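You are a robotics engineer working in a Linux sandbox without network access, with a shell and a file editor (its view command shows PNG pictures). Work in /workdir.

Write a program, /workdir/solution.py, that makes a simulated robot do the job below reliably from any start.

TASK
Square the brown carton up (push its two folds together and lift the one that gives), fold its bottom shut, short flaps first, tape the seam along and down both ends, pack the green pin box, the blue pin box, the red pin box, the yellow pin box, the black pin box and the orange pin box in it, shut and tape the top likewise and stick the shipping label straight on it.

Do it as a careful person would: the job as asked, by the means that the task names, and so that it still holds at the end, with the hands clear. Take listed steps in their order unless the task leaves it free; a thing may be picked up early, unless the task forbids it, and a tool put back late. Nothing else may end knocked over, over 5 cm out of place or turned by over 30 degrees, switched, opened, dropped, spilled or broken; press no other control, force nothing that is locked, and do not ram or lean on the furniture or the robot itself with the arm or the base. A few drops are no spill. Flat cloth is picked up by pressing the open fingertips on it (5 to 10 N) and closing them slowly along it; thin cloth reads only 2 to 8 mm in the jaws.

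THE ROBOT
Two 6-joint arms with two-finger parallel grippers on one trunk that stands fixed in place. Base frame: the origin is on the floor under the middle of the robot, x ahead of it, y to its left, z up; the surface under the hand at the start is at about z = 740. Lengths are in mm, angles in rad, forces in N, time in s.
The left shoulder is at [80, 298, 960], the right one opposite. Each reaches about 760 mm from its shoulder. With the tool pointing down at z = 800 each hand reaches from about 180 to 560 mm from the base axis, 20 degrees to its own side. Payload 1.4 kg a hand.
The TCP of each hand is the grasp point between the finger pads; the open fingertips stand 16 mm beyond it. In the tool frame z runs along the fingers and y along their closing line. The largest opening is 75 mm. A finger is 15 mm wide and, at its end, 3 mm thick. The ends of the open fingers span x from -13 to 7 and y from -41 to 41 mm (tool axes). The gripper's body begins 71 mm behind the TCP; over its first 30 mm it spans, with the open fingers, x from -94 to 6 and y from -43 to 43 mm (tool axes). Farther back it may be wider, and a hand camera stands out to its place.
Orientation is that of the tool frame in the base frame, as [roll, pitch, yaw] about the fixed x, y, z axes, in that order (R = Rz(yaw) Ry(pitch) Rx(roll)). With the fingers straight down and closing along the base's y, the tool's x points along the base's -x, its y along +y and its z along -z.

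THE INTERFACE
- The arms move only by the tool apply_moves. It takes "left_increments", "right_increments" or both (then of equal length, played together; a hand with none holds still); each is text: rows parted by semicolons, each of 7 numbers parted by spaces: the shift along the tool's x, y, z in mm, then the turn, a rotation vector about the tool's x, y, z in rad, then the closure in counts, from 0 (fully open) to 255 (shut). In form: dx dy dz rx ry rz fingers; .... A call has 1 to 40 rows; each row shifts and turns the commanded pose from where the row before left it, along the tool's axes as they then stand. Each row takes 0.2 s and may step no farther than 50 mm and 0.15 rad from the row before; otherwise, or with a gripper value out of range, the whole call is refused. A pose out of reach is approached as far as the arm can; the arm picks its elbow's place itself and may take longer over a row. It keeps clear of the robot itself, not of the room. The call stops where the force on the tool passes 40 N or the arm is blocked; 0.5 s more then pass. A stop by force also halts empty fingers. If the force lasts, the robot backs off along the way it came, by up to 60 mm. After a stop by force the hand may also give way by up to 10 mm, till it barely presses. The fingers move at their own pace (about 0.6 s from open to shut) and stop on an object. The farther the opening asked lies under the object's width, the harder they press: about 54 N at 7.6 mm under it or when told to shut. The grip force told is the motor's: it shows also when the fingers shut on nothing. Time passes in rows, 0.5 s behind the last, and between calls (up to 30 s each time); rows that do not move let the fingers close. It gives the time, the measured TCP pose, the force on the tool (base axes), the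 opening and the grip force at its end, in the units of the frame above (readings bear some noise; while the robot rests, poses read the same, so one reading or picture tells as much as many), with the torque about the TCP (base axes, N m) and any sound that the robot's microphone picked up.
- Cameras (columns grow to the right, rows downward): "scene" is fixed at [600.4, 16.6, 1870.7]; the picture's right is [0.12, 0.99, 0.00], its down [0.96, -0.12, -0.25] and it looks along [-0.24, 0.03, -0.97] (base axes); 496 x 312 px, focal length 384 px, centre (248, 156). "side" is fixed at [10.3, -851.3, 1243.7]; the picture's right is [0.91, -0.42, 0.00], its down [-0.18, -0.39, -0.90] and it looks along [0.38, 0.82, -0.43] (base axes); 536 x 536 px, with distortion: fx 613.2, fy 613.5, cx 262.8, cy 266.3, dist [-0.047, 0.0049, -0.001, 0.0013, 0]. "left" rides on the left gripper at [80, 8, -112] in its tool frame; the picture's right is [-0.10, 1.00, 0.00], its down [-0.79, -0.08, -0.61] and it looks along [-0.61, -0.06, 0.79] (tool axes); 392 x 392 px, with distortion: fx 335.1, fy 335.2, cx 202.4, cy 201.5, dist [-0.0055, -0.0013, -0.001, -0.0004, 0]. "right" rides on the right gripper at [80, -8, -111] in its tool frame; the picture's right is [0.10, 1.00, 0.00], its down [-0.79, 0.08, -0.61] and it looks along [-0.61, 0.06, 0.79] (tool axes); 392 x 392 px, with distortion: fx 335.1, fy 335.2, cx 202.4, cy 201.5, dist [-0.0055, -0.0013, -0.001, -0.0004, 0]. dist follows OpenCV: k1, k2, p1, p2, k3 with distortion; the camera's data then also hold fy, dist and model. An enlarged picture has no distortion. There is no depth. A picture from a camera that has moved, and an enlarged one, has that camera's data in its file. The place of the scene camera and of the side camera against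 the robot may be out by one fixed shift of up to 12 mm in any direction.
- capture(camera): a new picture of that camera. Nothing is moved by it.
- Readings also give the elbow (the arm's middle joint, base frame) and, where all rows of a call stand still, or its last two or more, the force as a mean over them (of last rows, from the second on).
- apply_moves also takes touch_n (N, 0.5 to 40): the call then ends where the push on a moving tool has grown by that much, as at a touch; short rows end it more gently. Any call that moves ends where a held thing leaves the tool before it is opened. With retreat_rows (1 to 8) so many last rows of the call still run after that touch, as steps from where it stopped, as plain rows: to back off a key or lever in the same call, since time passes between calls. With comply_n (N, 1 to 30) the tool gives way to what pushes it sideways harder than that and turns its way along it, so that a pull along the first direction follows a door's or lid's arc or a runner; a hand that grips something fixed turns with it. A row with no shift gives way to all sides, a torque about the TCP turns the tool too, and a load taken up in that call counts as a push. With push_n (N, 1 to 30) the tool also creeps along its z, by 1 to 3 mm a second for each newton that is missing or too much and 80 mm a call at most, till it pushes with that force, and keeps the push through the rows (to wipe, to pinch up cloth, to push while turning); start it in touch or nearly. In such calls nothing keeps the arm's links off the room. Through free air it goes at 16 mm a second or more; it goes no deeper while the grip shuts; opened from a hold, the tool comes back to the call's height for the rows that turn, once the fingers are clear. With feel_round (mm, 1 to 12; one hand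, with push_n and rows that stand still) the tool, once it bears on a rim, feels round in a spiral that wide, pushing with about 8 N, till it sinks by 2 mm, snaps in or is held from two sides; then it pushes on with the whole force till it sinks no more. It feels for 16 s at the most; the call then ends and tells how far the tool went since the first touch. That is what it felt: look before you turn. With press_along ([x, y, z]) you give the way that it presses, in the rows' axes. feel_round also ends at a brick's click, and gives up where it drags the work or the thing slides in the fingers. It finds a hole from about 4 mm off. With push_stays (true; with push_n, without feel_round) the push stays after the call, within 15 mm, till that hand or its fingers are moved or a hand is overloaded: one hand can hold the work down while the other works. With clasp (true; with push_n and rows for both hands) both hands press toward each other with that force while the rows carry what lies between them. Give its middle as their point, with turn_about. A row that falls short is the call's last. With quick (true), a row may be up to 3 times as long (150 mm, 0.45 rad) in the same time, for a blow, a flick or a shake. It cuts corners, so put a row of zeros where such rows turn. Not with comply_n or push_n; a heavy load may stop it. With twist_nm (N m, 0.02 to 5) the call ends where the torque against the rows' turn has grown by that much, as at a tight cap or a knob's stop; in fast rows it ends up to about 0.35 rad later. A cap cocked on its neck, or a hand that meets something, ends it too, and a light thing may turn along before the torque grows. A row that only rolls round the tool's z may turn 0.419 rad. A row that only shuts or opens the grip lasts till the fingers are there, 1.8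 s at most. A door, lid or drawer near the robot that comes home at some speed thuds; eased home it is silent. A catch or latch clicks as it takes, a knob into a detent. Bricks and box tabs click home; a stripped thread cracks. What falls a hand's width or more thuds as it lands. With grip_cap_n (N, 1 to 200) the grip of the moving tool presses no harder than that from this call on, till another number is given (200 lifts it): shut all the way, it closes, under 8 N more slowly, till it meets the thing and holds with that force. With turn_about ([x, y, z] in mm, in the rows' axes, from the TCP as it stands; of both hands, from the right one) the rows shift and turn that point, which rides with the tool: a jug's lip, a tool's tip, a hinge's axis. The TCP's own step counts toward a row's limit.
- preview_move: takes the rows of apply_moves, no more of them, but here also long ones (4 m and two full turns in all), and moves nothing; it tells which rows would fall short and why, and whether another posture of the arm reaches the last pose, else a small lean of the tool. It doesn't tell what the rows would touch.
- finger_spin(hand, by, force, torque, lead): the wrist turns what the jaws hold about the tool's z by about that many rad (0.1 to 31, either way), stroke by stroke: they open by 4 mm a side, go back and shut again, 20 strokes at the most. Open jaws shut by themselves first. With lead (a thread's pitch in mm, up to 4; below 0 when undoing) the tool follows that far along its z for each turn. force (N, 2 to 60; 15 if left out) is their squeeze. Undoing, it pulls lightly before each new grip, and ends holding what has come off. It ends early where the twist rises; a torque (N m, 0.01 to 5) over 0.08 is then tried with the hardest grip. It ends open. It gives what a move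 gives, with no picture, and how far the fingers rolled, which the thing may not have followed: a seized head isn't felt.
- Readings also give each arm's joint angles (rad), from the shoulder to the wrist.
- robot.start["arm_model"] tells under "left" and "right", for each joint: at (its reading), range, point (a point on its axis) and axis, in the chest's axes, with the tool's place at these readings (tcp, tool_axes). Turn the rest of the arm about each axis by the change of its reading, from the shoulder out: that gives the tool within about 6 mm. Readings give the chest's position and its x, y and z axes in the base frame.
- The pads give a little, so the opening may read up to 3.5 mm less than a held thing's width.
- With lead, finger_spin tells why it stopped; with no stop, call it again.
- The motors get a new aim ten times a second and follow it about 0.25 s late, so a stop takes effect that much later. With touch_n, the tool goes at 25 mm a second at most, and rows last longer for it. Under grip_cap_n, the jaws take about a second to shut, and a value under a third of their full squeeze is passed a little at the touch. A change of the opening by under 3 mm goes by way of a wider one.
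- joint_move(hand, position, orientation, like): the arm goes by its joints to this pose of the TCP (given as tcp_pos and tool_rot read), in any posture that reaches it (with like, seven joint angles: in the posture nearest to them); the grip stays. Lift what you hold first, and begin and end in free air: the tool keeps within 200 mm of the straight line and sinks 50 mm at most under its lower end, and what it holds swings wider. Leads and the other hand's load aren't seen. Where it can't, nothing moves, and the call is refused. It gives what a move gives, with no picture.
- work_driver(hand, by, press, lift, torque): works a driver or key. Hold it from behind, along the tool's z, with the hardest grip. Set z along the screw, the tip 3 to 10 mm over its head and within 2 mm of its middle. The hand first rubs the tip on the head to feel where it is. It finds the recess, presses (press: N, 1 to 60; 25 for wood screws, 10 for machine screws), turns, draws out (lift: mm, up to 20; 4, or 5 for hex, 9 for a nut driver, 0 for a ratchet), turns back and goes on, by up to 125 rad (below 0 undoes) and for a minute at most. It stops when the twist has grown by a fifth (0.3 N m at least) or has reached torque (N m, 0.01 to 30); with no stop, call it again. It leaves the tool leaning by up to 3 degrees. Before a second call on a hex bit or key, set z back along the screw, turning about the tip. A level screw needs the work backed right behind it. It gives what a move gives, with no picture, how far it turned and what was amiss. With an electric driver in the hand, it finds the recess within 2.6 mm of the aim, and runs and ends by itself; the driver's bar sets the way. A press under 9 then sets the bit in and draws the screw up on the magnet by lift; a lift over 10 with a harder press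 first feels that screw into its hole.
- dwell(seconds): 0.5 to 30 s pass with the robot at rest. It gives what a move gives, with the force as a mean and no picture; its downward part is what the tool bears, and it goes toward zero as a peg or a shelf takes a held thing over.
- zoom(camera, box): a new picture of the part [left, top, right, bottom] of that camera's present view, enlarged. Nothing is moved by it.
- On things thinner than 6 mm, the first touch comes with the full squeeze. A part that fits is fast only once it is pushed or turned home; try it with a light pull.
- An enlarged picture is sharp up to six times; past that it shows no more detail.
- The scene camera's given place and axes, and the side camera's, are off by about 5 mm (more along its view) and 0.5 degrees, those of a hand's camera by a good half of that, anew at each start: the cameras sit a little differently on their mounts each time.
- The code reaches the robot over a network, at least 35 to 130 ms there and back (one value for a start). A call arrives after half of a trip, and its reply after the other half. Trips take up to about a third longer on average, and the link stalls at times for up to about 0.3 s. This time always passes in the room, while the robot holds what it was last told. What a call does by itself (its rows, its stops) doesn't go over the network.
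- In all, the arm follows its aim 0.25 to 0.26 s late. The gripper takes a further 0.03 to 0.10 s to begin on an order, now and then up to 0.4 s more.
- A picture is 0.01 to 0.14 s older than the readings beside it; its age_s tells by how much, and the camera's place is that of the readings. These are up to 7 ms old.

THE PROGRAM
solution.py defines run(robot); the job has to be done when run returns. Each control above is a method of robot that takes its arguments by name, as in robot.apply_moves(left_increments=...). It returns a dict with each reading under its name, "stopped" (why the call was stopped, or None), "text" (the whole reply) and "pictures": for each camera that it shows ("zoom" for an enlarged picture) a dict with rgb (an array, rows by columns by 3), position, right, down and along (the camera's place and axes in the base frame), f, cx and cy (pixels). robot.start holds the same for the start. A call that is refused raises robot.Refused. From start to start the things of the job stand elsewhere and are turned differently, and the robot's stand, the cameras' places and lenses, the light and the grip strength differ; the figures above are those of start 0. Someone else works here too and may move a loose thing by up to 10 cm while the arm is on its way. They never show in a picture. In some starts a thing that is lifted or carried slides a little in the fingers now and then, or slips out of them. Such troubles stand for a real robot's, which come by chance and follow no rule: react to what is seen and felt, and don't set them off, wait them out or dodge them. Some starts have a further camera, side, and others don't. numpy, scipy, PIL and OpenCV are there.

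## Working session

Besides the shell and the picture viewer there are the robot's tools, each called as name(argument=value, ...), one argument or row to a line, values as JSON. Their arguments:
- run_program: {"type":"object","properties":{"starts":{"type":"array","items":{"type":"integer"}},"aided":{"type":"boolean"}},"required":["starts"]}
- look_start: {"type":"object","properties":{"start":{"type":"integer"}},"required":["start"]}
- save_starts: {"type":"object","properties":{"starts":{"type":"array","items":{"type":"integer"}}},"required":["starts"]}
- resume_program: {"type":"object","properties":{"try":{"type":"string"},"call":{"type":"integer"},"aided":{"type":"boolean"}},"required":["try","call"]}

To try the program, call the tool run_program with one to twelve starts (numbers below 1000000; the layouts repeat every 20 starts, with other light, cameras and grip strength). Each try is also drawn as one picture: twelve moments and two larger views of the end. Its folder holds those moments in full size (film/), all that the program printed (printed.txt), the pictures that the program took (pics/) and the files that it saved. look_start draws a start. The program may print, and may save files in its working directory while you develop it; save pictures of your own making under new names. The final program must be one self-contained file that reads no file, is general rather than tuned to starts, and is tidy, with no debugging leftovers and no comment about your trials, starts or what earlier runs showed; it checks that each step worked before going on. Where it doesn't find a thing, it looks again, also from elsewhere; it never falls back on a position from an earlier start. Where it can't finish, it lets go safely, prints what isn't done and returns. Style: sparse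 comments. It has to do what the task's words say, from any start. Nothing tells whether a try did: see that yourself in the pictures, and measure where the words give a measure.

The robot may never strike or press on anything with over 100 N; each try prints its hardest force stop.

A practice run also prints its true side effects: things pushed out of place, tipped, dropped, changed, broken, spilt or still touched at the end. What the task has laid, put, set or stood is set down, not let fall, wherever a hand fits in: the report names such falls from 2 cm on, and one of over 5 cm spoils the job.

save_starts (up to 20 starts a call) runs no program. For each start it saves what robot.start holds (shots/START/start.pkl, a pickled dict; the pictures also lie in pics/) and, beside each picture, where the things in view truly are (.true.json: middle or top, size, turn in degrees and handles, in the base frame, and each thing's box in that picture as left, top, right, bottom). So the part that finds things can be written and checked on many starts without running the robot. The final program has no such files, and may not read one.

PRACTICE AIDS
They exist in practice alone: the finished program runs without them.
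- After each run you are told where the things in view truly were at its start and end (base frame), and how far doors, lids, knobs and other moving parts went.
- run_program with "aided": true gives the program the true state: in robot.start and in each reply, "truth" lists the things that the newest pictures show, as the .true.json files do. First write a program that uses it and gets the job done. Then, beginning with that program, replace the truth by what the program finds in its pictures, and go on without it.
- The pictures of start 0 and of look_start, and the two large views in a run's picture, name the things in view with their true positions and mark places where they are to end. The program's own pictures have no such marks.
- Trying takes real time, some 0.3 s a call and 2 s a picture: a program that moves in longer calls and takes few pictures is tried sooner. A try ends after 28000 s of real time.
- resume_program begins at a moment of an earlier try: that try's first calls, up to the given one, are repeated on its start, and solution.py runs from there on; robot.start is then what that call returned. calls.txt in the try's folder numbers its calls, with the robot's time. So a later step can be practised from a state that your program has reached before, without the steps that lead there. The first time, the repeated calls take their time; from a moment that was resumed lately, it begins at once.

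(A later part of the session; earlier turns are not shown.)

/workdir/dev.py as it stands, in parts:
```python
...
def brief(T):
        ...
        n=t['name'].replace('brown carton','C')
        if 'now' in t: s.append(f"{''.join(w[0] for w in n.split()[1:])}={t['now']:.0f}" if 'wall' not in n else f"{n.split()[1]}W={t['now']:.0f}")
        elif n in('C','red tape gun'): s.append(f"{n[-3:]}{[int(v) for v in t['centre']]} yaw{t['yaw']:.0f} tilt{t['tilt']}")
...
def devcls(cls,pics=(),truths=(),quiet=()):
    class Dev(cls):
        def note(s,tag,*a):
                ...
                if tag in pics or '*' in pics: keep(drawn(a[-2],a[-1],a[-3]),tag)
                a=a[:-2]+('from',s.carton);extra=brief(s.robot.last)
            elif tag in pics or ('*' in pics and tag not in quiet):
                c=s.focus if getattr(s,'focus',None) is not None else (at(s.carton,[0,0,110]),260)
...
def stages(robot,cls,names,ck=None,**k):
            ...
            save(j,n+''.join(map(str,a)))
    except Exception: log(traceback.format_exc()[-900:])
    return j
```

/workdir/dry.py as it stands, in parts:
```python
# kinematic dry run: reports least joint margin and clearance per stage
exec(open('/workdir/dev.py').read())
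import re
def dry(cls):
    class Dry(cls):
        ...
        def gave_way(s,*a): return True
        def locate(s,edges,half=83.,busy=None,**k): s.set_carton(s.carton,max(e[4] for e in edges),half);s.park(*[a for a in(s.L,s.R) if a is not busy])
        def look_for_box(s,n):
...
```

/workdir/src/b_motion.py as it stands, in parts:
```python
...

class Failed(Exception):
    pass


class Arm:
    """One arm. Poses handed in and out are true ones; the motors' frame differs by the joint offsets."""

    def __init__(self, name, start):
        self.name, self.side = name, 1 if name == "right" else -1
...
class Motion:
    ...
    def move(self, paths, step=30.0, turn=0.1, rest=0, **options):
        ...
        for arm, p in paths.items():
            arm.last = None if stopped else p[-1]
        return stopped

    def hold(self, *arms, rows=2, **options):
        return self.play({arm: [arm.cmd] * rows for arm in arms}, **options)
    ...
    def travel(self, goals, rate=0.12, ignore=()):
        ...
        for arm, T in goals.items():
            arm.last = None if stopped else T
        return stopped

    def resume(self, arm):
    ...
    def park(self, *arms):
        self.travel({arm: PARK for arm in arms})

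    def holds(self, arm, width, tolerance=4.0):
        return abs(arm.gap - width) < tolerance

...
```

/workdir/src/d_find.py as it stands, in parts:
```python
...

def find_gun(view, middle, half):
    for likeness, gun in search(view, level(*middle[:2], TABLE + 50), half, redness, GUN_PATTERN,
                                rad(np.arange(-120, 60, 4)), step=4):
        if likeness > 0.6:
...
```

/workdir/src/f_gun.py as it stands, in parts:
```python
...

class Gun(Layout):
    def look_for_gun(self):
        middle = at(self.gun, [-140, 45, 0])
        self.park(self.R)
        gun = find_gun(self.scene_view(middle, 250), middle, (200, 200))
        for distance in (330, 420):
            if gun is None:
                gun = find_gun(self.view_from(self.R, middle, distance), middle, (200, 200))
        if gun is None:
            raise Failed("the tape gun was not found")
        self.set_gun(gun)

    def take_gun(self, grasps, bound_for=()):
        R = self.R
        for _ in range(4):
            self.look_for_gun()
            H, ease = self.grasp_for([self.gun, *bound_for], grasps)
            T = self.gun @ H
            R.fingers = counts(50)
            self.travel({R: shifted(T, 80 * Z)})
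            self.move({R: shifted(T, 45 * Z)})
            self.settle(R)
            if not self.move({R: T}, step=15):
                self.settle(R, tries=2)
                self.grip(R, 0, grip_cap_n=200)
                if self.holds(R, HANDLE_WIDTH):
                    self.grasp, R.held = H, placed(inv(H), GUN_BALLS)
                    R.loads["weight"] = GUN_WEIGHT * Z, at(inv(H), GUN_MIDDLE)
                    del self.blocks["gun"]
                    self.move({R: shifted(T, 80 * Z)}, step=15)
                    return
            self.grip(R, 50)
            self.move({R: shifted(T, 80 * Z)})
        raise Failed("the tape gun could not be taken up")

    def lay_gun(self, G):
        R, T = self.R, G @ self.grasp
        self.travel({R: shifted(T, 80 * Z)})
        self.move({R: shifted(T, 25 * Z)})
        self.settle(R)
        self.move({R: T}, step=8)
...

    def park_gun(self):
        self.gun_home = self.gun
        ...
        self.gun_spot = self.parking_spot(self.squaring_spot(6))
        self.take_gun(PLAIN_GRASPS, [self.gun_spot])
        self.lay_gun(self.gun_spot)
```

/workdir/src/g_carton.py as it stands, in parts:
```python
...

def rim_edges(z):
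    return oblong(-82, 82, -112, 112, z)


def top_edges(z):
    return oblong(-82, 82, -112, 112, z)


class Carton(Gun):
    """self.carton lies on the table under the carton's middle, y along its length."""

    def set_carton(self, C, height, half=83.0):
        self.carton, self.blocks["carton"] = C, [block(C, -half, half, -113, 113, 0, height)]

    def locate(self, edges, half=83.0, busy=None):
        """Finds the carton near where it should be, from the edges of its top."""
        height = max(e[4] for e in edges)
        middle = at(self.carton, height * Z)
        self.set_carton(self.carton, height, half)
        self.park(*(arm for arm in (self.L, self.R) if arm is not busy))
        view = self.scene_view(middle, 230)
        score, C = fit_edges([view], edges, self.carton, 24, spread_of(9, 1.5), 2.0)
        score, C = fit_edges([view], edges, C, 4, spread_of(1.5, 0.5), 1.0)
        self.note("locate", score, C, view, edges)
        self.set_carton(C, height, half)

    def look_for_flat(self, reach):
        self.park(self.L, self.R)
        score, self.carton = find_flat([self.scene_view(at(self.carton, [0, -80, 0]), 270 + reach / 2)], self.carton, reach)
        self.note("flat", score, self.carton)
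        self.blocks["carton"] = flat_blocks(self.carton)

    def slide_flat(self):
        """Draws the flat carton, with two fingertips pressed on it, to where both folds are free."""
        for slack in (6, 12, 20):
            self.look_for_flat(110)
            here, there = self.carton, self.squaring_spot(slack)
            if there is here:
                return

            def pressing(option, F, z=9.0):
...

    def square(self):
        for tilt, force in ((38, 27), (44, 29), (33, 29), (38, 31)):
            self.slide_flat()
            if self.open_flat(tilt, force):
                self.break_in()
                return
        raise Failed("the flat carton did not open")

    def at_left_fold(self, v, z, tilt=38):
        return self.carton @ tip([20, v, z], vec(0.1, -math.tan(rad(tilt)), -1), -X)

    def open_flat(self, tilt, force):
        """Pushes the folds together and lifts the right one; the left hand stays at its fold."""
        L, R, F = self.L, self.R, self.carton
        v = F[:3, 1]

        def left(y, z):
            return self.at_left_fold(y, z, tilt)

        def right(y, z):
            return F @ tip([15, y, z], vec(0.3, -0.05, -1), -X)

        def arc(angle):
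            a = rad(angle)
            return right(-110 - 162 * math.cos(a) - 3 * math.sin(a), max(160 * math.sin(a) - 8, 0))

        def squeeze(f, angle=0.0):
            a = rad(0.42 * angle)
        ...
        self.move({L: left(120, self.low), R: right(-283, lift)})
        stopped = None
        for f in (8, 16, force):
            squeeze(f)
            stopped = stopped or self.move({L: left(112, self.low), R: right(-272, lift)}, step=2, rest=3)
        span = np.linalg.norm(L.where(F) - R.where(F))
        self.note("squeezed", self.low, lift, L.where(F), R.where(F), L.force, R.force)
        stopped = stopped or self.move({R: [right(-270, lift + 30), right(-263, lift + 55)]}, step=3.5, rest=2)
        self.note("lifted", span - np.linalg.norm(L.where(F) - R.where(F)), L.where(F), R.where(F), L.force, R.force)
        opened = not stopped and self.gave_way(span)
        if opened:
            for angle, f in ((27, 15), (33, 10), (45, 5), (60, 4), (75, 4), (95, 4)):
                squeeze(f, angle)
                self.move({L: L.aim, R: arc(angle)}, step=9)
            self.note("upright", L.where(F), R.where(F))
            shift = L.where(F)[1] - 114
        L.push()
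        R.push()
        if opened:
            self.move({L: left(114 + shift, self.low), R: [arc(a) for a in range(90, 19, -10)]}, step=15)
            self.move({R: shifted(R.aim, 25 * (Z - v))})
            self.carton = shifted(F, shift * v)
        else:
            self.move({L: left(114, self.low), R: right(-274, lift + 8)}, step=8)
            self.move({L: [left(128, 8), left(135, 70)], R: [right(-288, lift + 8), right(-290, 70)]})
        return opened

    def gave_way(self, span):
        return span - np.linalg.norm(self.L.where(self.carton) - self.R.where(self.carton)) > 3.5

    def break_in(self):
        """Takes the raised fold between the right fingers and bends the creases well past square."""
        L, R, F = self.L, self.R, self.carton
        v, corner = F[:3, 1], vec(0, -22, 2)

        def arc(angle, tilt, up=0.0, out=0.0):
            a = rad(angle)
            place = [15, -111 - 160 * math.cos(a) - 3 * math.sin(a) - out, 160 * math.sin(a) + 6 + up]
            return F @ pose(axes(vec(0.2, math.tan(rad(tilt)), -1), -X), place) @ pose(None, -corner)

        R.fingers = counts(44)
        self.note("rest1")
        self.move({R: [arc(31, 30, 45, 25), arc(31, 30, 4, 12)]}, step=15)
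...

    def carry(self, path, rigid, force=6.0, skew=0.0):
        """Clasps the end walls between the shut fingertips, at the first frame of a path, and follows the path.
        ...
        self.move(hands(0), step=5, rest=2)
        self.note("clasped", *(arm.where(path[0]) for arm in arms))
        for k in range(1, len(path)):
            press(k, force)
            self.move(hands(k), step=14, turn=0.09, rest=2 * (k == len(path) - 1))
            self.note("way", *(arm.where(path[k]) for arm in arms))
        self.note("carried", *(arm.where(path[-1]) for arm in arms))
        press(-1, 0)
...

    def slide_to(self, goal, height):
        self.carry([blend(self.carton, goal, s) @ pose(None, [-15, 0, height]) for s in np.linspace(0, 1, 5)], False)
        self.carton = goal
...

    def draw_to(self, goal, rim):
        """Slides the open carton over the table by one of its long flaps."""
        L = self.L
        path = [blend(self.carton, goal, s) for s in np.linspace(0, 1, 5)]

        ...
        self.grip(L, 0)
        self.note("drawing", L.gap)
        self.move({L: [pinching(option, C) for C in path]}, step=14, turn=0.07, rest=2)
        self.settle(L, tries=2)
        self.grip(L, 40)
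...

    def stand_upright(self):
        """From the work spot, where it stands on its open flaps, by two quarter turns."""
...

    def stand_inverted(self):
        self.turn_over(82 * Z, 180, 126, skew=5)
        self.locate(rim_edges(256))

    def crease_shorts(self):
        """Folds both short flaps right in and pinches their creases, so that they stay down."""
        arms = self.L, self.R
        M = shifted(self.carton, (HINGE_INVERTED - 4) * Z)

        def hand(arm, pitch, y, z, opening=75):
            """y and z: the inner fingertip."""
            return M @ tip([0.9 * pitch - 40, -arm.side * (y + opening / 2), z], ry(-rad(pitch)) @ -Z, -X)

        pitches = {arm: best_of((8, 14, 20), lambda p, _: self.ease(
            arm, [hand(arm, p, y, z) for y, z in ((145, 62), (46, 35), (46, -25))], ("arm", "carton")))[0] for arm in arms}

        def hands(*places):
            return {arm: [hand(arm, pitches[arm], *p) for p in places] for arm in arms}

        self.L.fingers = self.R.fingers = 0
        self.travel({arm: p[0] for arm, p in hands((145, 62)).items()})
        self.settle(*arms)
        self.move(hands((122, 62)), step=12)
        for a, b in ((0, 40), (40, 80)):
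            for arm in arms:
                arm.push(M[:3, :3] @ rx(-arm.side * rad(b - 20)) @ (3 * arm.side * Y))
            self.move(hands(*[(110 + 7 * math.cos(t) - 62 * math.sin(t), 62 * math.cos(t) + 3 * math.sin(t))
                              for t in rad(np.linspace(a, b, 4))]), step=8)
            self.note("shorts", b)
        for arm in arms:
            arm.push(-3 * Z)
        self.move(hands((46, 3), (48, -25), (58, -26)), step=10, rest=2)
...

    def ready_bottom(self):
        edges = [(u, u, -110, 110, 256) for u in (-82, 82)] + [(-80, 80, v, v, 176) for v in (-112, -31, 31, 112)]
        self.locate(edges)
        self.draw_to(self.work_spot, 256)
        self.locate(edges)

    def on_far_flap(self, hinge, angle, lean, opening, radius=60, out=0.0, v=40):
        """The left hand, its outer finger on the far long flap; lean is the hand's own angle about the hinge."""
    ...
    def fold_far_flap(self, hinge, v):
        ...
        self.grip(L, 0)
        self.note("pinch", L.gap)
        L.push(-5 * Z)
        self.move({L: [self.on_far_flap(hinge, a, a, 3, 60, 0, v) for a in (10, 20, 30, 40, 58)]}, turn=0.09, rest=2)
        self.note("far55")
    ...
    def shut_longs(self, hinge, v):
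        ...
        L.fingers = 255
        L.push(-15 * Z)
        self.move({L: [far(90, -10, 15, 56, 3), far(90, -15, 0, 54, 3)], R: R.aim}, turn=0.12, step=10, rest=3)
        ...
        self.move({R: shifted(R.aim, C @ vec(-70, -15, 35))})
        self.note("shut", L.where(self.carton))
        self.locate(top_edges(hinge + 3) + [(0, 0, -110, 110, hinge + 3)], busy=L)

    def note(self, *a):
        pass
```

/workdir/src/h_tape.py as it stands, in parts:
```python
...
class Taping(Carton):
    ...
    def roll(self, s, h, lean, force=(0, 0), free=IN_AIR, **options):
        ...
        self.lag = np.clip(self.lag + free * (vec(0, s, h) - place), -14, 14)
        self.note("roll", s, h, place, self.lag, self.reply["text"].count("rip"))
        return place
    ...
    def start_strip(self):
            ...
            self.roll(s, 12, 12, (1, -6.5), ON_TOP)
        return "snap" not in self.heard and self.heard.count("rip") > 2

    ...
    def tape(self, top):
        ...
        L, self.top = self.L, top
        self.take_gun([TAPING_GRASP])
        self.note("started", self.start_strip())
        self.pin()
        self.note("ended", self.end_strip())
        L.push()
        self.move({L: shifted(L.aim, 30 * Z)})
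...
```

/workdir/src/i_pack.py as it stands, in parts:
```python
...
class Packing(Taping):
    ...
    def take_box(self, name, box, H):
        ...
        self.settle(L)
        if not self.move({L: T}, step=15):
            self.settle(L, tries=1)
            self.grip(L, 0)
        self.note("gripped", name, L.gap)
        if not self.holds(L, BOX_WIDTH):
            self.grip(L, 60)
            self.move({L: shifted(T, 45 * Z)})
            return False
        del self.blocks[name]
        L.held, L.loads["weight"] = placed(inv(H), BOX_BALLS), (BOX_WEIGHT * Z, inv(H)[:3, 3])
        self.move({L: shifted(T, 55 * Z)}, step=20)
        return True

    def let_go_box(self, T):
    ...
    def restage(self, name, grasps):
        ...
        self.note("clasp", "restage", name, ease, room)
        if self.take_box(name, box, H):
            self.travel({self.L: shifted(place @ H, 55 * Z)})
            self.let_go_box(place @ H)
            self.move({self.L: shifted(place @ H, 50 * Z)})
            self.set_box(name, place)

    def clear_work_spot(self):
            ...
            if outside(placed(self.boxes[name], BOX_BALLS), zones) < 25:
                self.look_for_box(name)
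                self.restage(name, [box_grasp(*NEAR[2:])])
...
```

View /workdir/tmp/m.png

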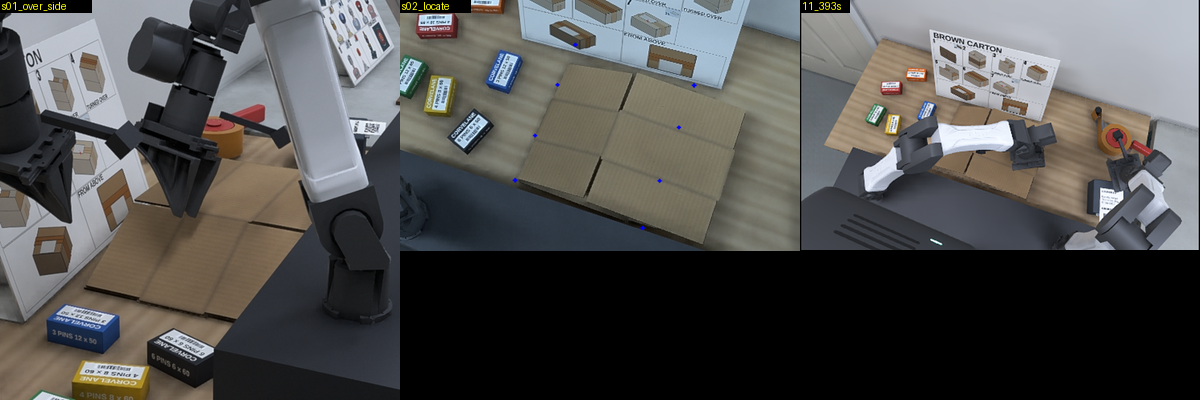

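```bash
cd /workdir && python3 - <<'E'
def sub(path,*pairs):
    s=open(path).read()
    for a,b in zip(pairs[::2],pairs[1::2]):
        assert s.count(a)==1,(path,s.count(a),a[:60])
        s=s.replace(a,b)
    open(path,'w').write(s)
def cut(path,a,b,new):
    s=open(path).read();i=s.index(a);k=s.index(b,i+1) if b else len(s)
    open(path,'w').write(s[:i]+new+s[k:])
open('/workdir/ed.py','w').write('''def sub(path,*pairs):
    path='/workdir/src/'+path;s=open(path).read()
    for a,b in zip(pairs[::2],pairs[1::2]):
        assert s.count(a)==1,(path,s.count(a),a[:60])
        s=s.replace(a,b)
    open(path,'w').write(s)
def cut(path,a,b,new):
    path='/workdir/src/'+path;s=open(path).read();i=s.index(a);k=s.index(b,i+1) if b else len(s)
    open(path,'w').write(s[:i]+new+s[k:])
''')
E
python3 - <<'E'
exec(open('/workdir/ed.py').read())
sub('b_motion.py',
'''class Failed(Exception):
    pass
''','''class Failed(Exception):
    pass


def need(condition, trouble):
    if not condition:
        raise Failed(trouble)
''',
'''            arm.last = None if stopped else p[-1]
        return stopped
''','''            arm.last = None if stopped else p[-1]
        need(not stopped or "touch_n" in options, stopped)
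        return stopped
''',
'''            arm.last = None if stopped else T
        return stopped
''','''            arm.last = None if stopped else T
        need(not stopped, stopped)
''',
'''    def holds(self, arm, width, tolerance=4.0):
''','''    def withdraw(self, *arms):
        """After a mishap: eases off, opens any grip, rises and parks."""
        for arm in arms:
            arm.loads, arm.held, arm.bias, arm.last = {}, None, np.zeros(6), None
            if arm.squeeze > 5 and arm.fingers > 225:
                self.grip(arm, min(75, arm.gap + 14))
        for arm in arms:
            up = shifted(arm.now, np.clip(TABLE + 215 - arm.now[2, 3], 50, 150) * Z)
            for way in ([lambda: self.move({arm: up})] * (abs(arm.q - PARK).max() > 0.3) + [lambda: self.park(arm)] * 2):
                try:
                    way()
                except Failed:
                    pass

    def persist(self, step, tries=3, arms=None):
        """Tries a step anew, from a fresh look, where it fails."""
        for attempt in range(tries):
            try:
                return step(attempt)
            except Failed as trouble:
                self.note("failed", str(trouble)[:90])
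                if attempt == tries - 1:
                    raise
                self.withdraw(*(arms or (self.L, self.R)))

    def note(self, *a):
        pass

    def holds(self, arm, width, tolerance=4.0):
''',
'''        self.travel({arm: PARK for arm in arms})
''','''        away = {arm: PARK for arm in arms if arm.last is None or abs(arm.ik(arm.last) - PARK).max() > 0.01}
        if away:
            self.travel(away)
''')
sub('d_find.py','''def find_gun(view, middle, half):
    for likeness, gun in search(view, level(*middle[:2], TABLE + 50), half, redness, GUN_PATTERN,
                                rad(np.arange(-120, 60, 4)), step=4):''','''def find_gun(view, middle, half):
    for likeness, gun in search(view, level(*middle[:2], TABLE + 50), half, redness, GUN_PATTERN,
                                spread_of(178, 4), step=4):''')
cut('f_gun.py','class Gun(Layout):','    def park_gun','''class Gun(Layout):
    def look_for_gun(self):
        middle = at(self.gun, [-140, 45, 0])
        self.park(self.R)
        gun = find_gun(self.scene_view(middle, 280), middle, (230, 230))
        for distance in (330, 420):
            if gun is None:
                gun = find_gun(self.view_from(self.R, middle, distance), middle, (260, 260))
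        need(gun is not None, "the tape gun was not found")
        self.set_gun(gun)

    def take_gun(self, grasps, bound_for=()):
        R = self.R
        self.look_for_gun()
        for _ in range(3):
            H, ease = self.grasp_for([self.gun, *bound_for], grasps)
            T, middle = self.gun @ H, at(self.gun, [-140, 45, 0])
            R.fingers = counts(50)
            self.travel({R: shifted(T, 80 * Z)})
            self.move({R: shifted(T, 50 * Z)})
            self.settle(R)
            seen = find_gun(self.scene_view(middle, 280), middle, (230, 230))
            self.note("above", ease, seen is not None and gap_between(seen, self.gun))
            if seen is None or gap_between(seen, self.gun)[0] < 15:
                break
            self.look_for_gun()
        need(not self.move({R: T}, step=15, touch_n=18), "the hand met something over the tape gun")
        self.settle(R, tries=2)
        self.grip(R, 0, grip_cap_n=200)
        need(self.holds(R, HANDLE_WIDTH), "the tape gun's handle was missed")
        self.grasp, R.held = H, placed(inv(H), GUN_BALLS)
        R.loads["weight"] = GUN_WEIGHT * Z, at(inv(H), GUN_MIDDLE)
        del self.blocks["gun"]
        self.move({R: shifted(T, 70 * Z)}, step=15)
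        need(self.holds(R, HANDLE_WIDTH), "the tape gun slipped from the fingers")

    def lay_gun(self, G):
        R, T = self.R, G @ self.grasp
        self.travel({R: shifted(T, 70 * Z)})
        self.move({R: shifted(T, 25 * Z)})
        self.settle(R)
        self.move({R: T}, step=8)
        R.loads, R.held = {}, None
        self.move({R: T}, rest=2)
        self.set_gun(G)
        self.grip(R, 50)
        self.move({R: shifted(T, 80 * Z)})

    def move_gun(self, G):
        def step(_):
            self.take_gun(PLAIN_GRASPS, [G])
            self.lay_gun(G)
            self.look_for_gun()
            far, turn = gap_between(self.gun @ pose(None, GUN_MIDDLE), G @ pose(None, GUN_MIDDLE))
            self.note("gun", far, deg(turn))
            need(far < 20 and turn < 0.2, "the tape gun does not lie where it should")

        self.persist(step, 4)

''')
sub('f_gun.py','''        self.take_gun(PLAIN_GRASPS, [self.gun_spot])
        self.lay_gun(self.gun_spot)''','''        self.move_gun(self.gun_spot)''')
cut('g_carton.py','def rim_edges','    def look_for_flat','''def rim_edges(z):
    return oblong(-82, 82, -112, 112, z)


def tube_edges(angle):
    """The opened carton on its long wall, the short walls at this angle."""
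    v, z = -160 * math.cos(rad(angle)), 160 * math.sin(rad(angle)) + 8
    return (oblong(-128, 128, v - 111, v + 111, z) + [(u, u, v - 110, v + 110, z) for u in (-48, 48)]
            + [(-128, 128, 112, 112, 5)])


INVERTED_OPEN, INVERTED_SHUT = rim_edges(256), rim_edges(HINGE_INVERTED + 3)
CREASED = [(u, u, -110, 110, 256) for u in (-82, 82)] + [(-80, 80, v, v, 176) for v in (-112, -31, 31, 112)]
ON_ITS_SIDE = oblong(-118, 61, -112, 112, 165) + [(-38, -38, -110, 110, 165)]
UPRIGHT_OPEN, UPRIGHT_SHUT = rim_edges(179), rim_edges(HINGE_UPRIGHT + 3)


class Carton(Gun):
    """self.carton lies on the table under the carton's middle, y along its length."""

    def set_carton(self, C, edges):
        e = np.array(edges)
        self.carton = C
        self.blocks["carton"] = [block(C, e[:, 0].min(), e[:, 1].max(), e[:, 2].min(), e[:, 3].max(), 0, e[:, 4].max())]

    def locate(self, *shapes, busy=None):
        """Finds the carton from the edges of its top, first near where it should be; returns the shape that fits best."""
        self.set_carton(self.carton, shapes[0])
        self.park(*(arm for arm in (self.L, self.R) if arm is not busy))
        middle = at(self.carton, 150 * Z)
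        for reach, turn, eye in ((24, 9, None), (120, 36, None), (120, 36, self.R), (120, 36, self.L))[:2 if busy else 4]:
            view = self.view_from(eye, middle, 330) if eye else self.scene_view(middle, 220 + reach)
            rough = [fit_edges([view], e, self.carton, reach, spread_of(turn, 1.5), 2 + reach / 120)[1] for e in shapes]
            fits = [fit_edges([view], e, C, 5, spread_of(1.5, 0.5), 1.0) for e, C in zip(shapes, rough)]
            k = int(np.argmax([score for score, _ in fits]))
            self.note("locate", k, [f[0] for f in fits], fits[k][1], view, shapes[k])
            if fits[k][0] > (0.2 if busy else 0.27):
                self.set_carton(fits[k][1], shapes[k])
                if eye:
                    self.park(eye)
                return shapes[k]
        raise Failed("the carton was not found as it should stand")

''')
cut('g_carton.py','    def square(self):','    def at_left_fold','''    def square(self):
        angles = (72, 62, 82, 50, 38, 28)
        tubes = [tube_edges(a) for a in angles]
        self.angle = 0

        def step(attempt):
            if self.angle:
                self.angle = angles[tubes.index(self.locate(*tubes))]
                self.to_left_fold()
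            else:
                self.slide_flat()
                self.open_flat(*((38, 27), (44, 29), (33, 29), (38, 31))[attempt % 4])
            self.break_in()
            self.angle = angles[tubes.index(self.locate(*tubes))]
            need(self.angle > 55, "the carton does not stay open")

        self.persist(step, 7)

    def to_left_fold(self):
        L = self.L
        L.fingers = 255
        self.travel({L: self.at_left_fold(135, 70)})
        self.move({L: self.at_left_fold(126, 18)})
        self.settle(L)
        self.move({L: [self.at_left_fold(v, self.low) for v in (124, 114)]}, step=5)

''')
cut('g_carton.py','        stopped = None\n        for f in (8, 16, force)','    def carry(','''        for f in (8, 16, force):
            squeeze(f)
            self.move({L: left(112, self.low), R: right(-272, lift)}, step=2, rest=3)
        span = np.linalg.norm(L.where(F) - R.where(F))
        self.note("squeezed", self.low, lift, L.where(F), R.where(F), L.force, R.force)
        need(abs(span - 383) < 8, "the fingers are not at the carton's folds")
        self.move({R: [right(-270, lift + 30), right(-263, lift + 55)]}, step=3.5, rest=2)
        self.note("lifted", span - np.linalg.norm(L.where(F) - R.where(F)), L.where(F), R.where(F), L.force, R.force)
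        if not self.gave_way(span):
            L.push()
            R.push()
            self.move({L: left(114, self.low), R: right(-274, lift + 8)}, step=8)
            self.move({L: left(128, 8), R: right(-288, lift + 8)})
            raise Failed("the flat carton did not open")
        self.angle = 30
        for angle, f in ((27, 15), (33, 10), (45, 5), (60, 4), (75, 4), (95, 4)):
            squeeze(f, angle)
            self.move({L: L.aim, R: arc(angle)}, step=9)
        self.note("upright", L.where(F), R.where(F))
        shift = L.where(F)[1] - 110
        L.push()
        R.push()
        self.move({L: left(113 + shift, self.low), R: [arc(a) for a in range(90, 19, -10)]}, step=15)
        self.move({R: shifted(R.aim, 25 * (Z - v))})
        self.set_carton(shifted(F, (shift - 2) * v), tube_edges(30))

    def gave_way(self, span):
        return span - np.linalg.norm(self.L.where(self.carton) - self.R.where(self.carton)) > 3.5

    def break_in(self):
        """Takes the raised fold between the right fingers and bends the creases well past square."""
        L, R, F = self.L, self.R, self.carton
        v, corner, inner = F[:3, 1], vec(0, -22, 2), vec(0, 22, 14)

        def arc(angle, tilt, up=0.0, out=0.0):
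            a = rad(angle)
            place = [15, -111 - 160 * math.cos(a) - 3 * math.sin(a) - out, 160 * math.sin(a) + 6 + up]
            return F @ pose(axes(vec(0.2, math.tan(rad(tilt)), -1), -X), place) @ pose(None, -corner)

        R.fingers = counts(44)
        self.travel({R: arc(self.angle, 30, 45, 25)})
        self.settle(R, tolerance=3, tries=1)
        self.move({R: arc(self.angle, 30, 4, 12)}, step=15)
        for angle in np.linspace(self.angle, 80, 5):
            a, f = rad(0.42 * angle), np.interp(angle, [30, 80], [6, 2])
            L.push(-v * f * math.cos(a))
            R.push(f * (v * math.cos(a) - Z * math.sin(a)), corner)
            self.move({L: self.at_left_fold(112, self.low), R: arc(angle, 30)}, step=8)
        L.push()
        R.push(v - 8 * Z, inner)
        self.move({L: self.at_left_fold(114, self.low), R: arc(86, 22)}, step=4, rest=2)
        self.note("top", L.where(F), R.where(F, corner), R.force)
        self.move({L: [self.at_left_fold(130, 20), self.at_left_fold(175, 90), self.at_left_fold(310, 200, 20)]}, step=25)
        for angle, down in ((100, 8), (115, 6), (130, 3), (140, 1)):
            R.push(v * (angle < 120) - down * Z, inner)
            self.move({R: [arc(angle - less, 22) for less in (10, 5, 0)]}, step=11, rest=2 * (angle == 140))
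            self.note("past", angle, R.where(F, corner) - at(inv(F) @ R.aim, corner), R.force)
        R.push()
        self.move({R: [arc(a, 26, 4) for a in range(140, 69, -10)]}, step=15, rest=1)
        self.move({R: shifted(R.aim, 50 * Z - 40 * v)})

''')
sub('g_carton.py',
'''        self.note("clasped", *(arm.where(path[0]) for arm in arms))
''','''        self.note("clasped", *(arm.where(path[0]) for arm in arms))
        if not self.clasping(path[0]):
            press(0, 0)
            self.move(hands(0, 22), step=7)
            raise Failed("the hands did not meet the carton's ends")
''',
'''            self.note("way", *(arm.where(path[k]) for arm in arms))
''','',
'''    def slide_to(self, goal, height):
''','''    def clasping(self, M):
        left, right = self.L.where(M)[1], self.R.where(M)[1]
        return abs(left - right - 227) < 13 and abs(left + right) < 24

    def slide_to(self, goal, height):
''')
cut('g_carton.py','    def draw_to(self, goal, rim):','        path = [blend(self.carton, goal, s)','''    def draw_to(self, goal, shape):
        """Slides the open carton over the table by one of its long flaps."""
        def step(attempt):
            self.locate(shape)
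            for k in range(3):
                far, turn = gap_between(self.carton, goal)
                if far < 7 + 3 * k and turn < rad(3 + k):
                    return
                self.draw(goal, shape[0][4])
                self.locate(shape)

        self.persist(step)

    def draw(self, goal, rim):
        L = self.L
''')
sub('g_carton.py','''        self.note("drawing", L.gap)
''','''        self.note("drawing", L.gap)
        need(self.holds(L, 3, 2), "the fingers missed the flap")
''','''        self.note("pinch", L.gap)
''','''        self.note("pinch", L.gap)
        need(self.holds(L, 3, 2), "the fingers missed the far flap")
''')
cut('g_carton.py','    def stand_upright(self):','    def crease_shorts','''    def stand_inverted(self):
        def step(attempt):
            if attempt:
                tubes = [tube_edges(a) for a in (72, 82)]
                if self.locate(*tubes, INVERTED_OPEN) is INVERTED_OPEN:
                    return
            self.turn_over(vec(0, -80 * math.cos(rad(self.angle)), 82), 180, 126, skew=5)
            self.locate(INVERTED_OPEN)

        self.persist(step)

    def stand_upright(self):
        """From where it stands on its open flaps, by two quarter turns."""
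        def to_middle(_):
            self.locate(INVERTED_SHUT)
            self.slide_to(self.middle_spot, 150)

        def first_turn(attempt):
            if self.locate(INVERTED_SHUT, *[ON_ITS_SIDE][:attempt]) is INVERTED_SHUT:
                self.turn_over(118 * Z, 170, 81)
                self.locate(ON_ITS_SIDE)

        def second_turn(attempt):
            if not attempt or self.locate(ON_ITS_SIDE, UPRIGHT_OPEN) is ON_ITS_SIDE:
                self.turn_over(vec(-12, 0, 83), 145, 71)
                self.locate(UPRIGHT_OPEN)

        for step in (to_middle, first_turn, second_turn):
            self.persist(step)

''')
cut('g_carton.py','    def ready_bottom(self):','    def on_far_flap','''    def ready_bottom(self):
        self.draw_to(self.work_spot, CREASED)

''')
cut('g_carton.py','        self.note("shut", L.where(self.carton))',None,'''        self.note("shut", L.where(self.carton))
        need(self.lies_at(L, hinge + 4), "the long flaps do not lie flat")
        self.locate(rim_edges(hinge + 3) + [(0, 0, -110, 110, hinge + 3)], busy=L)

    def lies_at(self, arm, height):
        return abs(arm.where(self.carton)[2] - height) < 7
''')
sub('h_tape.py','L.push(-15 * Z)','L.push(-22 * Z)','self.reply["text"].count("rip")','self.heard.count("rip")',
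'''        self.take_gun([TAPING_GRASP])
        self.note("started", self.start_strip())
        self.pin()
        self.note("ended", self.end_strip())
''','''        self.persist(lambda _: self.take_gun([TAPING_GRASP]), 4, [self.R])
        self.note("holding", self.hand_view(self.R))
        need(self.start_strip(), "the tape did not take")
        self.note("started")
        self.pin()
        self.note("ended", self.end_strip())
''')
sub('i_pack.py','''        if not self.move({L: T}, step=15):
            self.settle(L, tries=1)
            self.grip(L, 0)
        self.note("gripped", name, L.gap)
        if not self.holds(L, BOX_WIDTH):
            self.grip(L, 60)
            self.move({L: shifted(T, 45 * Z)})
            return False
''','''        view = self.hand_view(L)
        seen = find_boxes(view, box[:3, 3], (110, 110)).get(name)
        self.note("boxseen", seen and (inv(box) @ seen[1]), view)
        need(not self.move({L: T}, step=15, touch_n=15), f"the hand met something over the {name} pin box")
        self.settle(L, tries=1)
        self.grip(L, 0)
        need(self.holds(L, BOX_WIDTH, 2.5), f"the {name} pin box was missed")
        before = L.force
''','''        self.move({L: shifted(T, 55 * Z)}, step=20)
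        return True
''','''        self.move({L: shifted(T, 55 * Z)}, step=20)
        self.note("gripped", name, L.gap, before, L.force)
''','''        if self.take_box(name, box, H):
            self.travel({self.L: shifted(place @ H, 55 * Z)})
            self.let_go_box(place @ H)
            self.move({self.L: shifted(place @ H, 50 * Z)})
            self.set_box(name, place)
''','''        self.take_box(name, box, H)
        self.travel({self.L: shifted(place @ H, 55 * Z)})
        self.let_go_box(place @ H)
        self.set_box(name, place)
        self.move({self.L: shifted(place @ H, 50 * Z)})
''','''                self.look_for_box(name)
                self.restage(name, [box_grasp(*NEAR[2:])])
''','''                self.persist(lambda _: (self.look_for_box(name), self.restage(name, [box_grasp(*NEAR[2:])])))
''')
cut('i_pack.py','    def pack(self):',None,'''    def pack_box(self, name, free):
        slots = [s for s in free if s[2] < 50] or free
        grasps = [box_grasp(*s[3:]) for s in slots]
        for again in (False, True):
            self.look_for_box(name)
            (box, H), ease = self.pick_for(name, self.boxes[name], grasps)
            if ease > 0.15 or again:
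                break
            self.restage(name, grasps)
        slot = next(s for s, G in zip(slots, grasps) if G is H)
        self.locate(UPRIGHT_OPEN)
        self.take_box(name, box, H)
        self.put_in(slot)
        free.remove(slot)
        self.packed.append(name)

    def pack(self):
        self.draw_to(self.packing_spot, UPRIGHT_OPEN)
        free = list(SLOTS)
        for name in COLOURS:
            self.persist(lambda _: self.pack_box(name, free), 4)

    def ready_top(self):
        self.draw_to(self.work_spot, UPRIGHT_OPEN)
''')
cut('j_label.py','    def stick_label(self):',None,'''    def ready_label(self):
        self.persist(lambda _: (self.locate(UPRIGHT_SHUT), self.slide_to(self.middle_spot, 65)))
        self.locate(UPRIGHT_SHUT)

    def stick_label(self):
        self.lay_label(self.take_label())
        self.locate(UPRIGHT_SHUT)

    def return_gun(self):
        self.move_gun(self.gun_home)
''')
s=open('/workdir/dev.py').read()
s=s.replace('''                a=a[:-2]+('from',s.carton);extra=brief(s.robot.last)
''','''                if tag=='locate' and max(a[1])<.3: keep(drawn(a[-2],a[-1],a[-3]),tag)
                a=a[:-2]+('from',s.carton);extra=brief(s.robot.last)
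            elif a and isinstance(a[-1],View):
                pickle.dump((plain(a[-1]),s.L.__dict__,s.R.__dict__,getattr(s,'grasp',None),s.boxes,s.robot.last),open(f'h_{tag}_{s.robot.n}.pkl','wb'));a=a[:-1]
            elif tag=='failed':
                T=shot(s,tag,vec(380,0,800),480);keep(s.robot.capture(camera='scene')['pictures']['scene']['rgb'],tag)
                extra=brief(T)+' '+' '.join(f"box{[int(v) for v in t['centre']]}t{t['tilt']}" for t in s.robot.last if t['name']=='pin box')
''').replace("    except Exception: log(traceback.format_exc()[-900:])","    except Failed as e: log('GAVE UP in',n,e);j.note('failed','end')\n    except Exception: log(traceback.format_exc()[-900:])")
s=s.replace("        if 'now' in t: s.append(","        if 'now' in t and (abs(t['now'])<3 or abs(t['now']-90)<4): continue\n        if 'now' in t: s.append(")
open('/workdir/dev.py','w').write(s)
s=open('/workdir/dry.py').read()
s=s.replace("def locate(s,edges,half=83.,busy=None,**k): s.set_carton(s.carton,max(e[4] for e in edges),half);s.park(*[a for a in(s.L,s.R) if a is not busy])","def locate(s,*e,busy=None): s.set_carton(s.carton,e[0]);s.park(*[a for a in(s.L,s.R) if a is not busy]);return e[0]\n        def clasping(s,*a): return True\n        def lies_at(s,*a): return True\n        def hand_view(s,*a): return s.scene\n        def scene_view(s,*a): return s.scene\n        def persist(s,f,*a): return f(0)\n        def start_strip(s): cls.start_strip(s);return True")
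s+="find_gun=lambda *a:None\nfind_boxes=lambda *a:{}\n_need=need\ndef need(c,t):\n    if not c and 'folds' not in t: print('need',t)\n"
open('/workdir/dry.py','w').write(s)
E
cat > t_d.py <<'E'
exec(open('dry.py').read())
for k in map(int,sys.argv[2:]):
    j=start(Labelling,k,('clasp',) if 'v' in sys.argv[1] else ());j.gun_home=j.gun;j.plan_spots();print(k,j.leaflet[:2,3],fmt(j.work_spot));m=sys.argv[1]
    j.gun_spot=j.parking_spot(j.squaring_spot(6));j.stage('move_gun',j.gun_spot);j.carton=j.squaring_spot();j.stage('clear_work_spot')
    if 'q' in m: j.stage('square');j.stage('stand_inverted');j.stage('crease_shorts')
    if 'd' in m: j.carton=j.middle_spot;j.stage('ready_bottom')
    if 'b' in m: j.set_carton(j.work_spot,CREASED);j.stage('shut_bottom');j.stage('tape',180)
    if 'u' in m: j.carton=j.work_spot;j.stage('stand_upright')
    if 'p' in m: j.carton=j.middle_spot;j.stage('pack');j.stage('ready_top')
    if 't' in m: j.set_carton(j.work_spot,UPRIGHT_OPEN);j.stage('shut_top');j.stage('tape',102)
    if 'l' in m: j.carton=j.work_spot;j.look_for_label=lambda:j.park(j.R);j.stage('ready_label');j.stage('stick_label');j.stage('return_gun')
E
python3 t_d.py qdbuptl 0 2>&1 | cut -c1-200
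```

```text
0 [588.7  40.3] <380,-105,740|44.0>
   tape 103s cpu1 arms=30@down/21,30 r:gun=-6@ended
   shut_top 58s cpu1 arms=18@shorts/15,15
   tape 104s cpu1 r:gun=-6@ended
   stick_label 49s cpu0 r:label=-7@clasp
```

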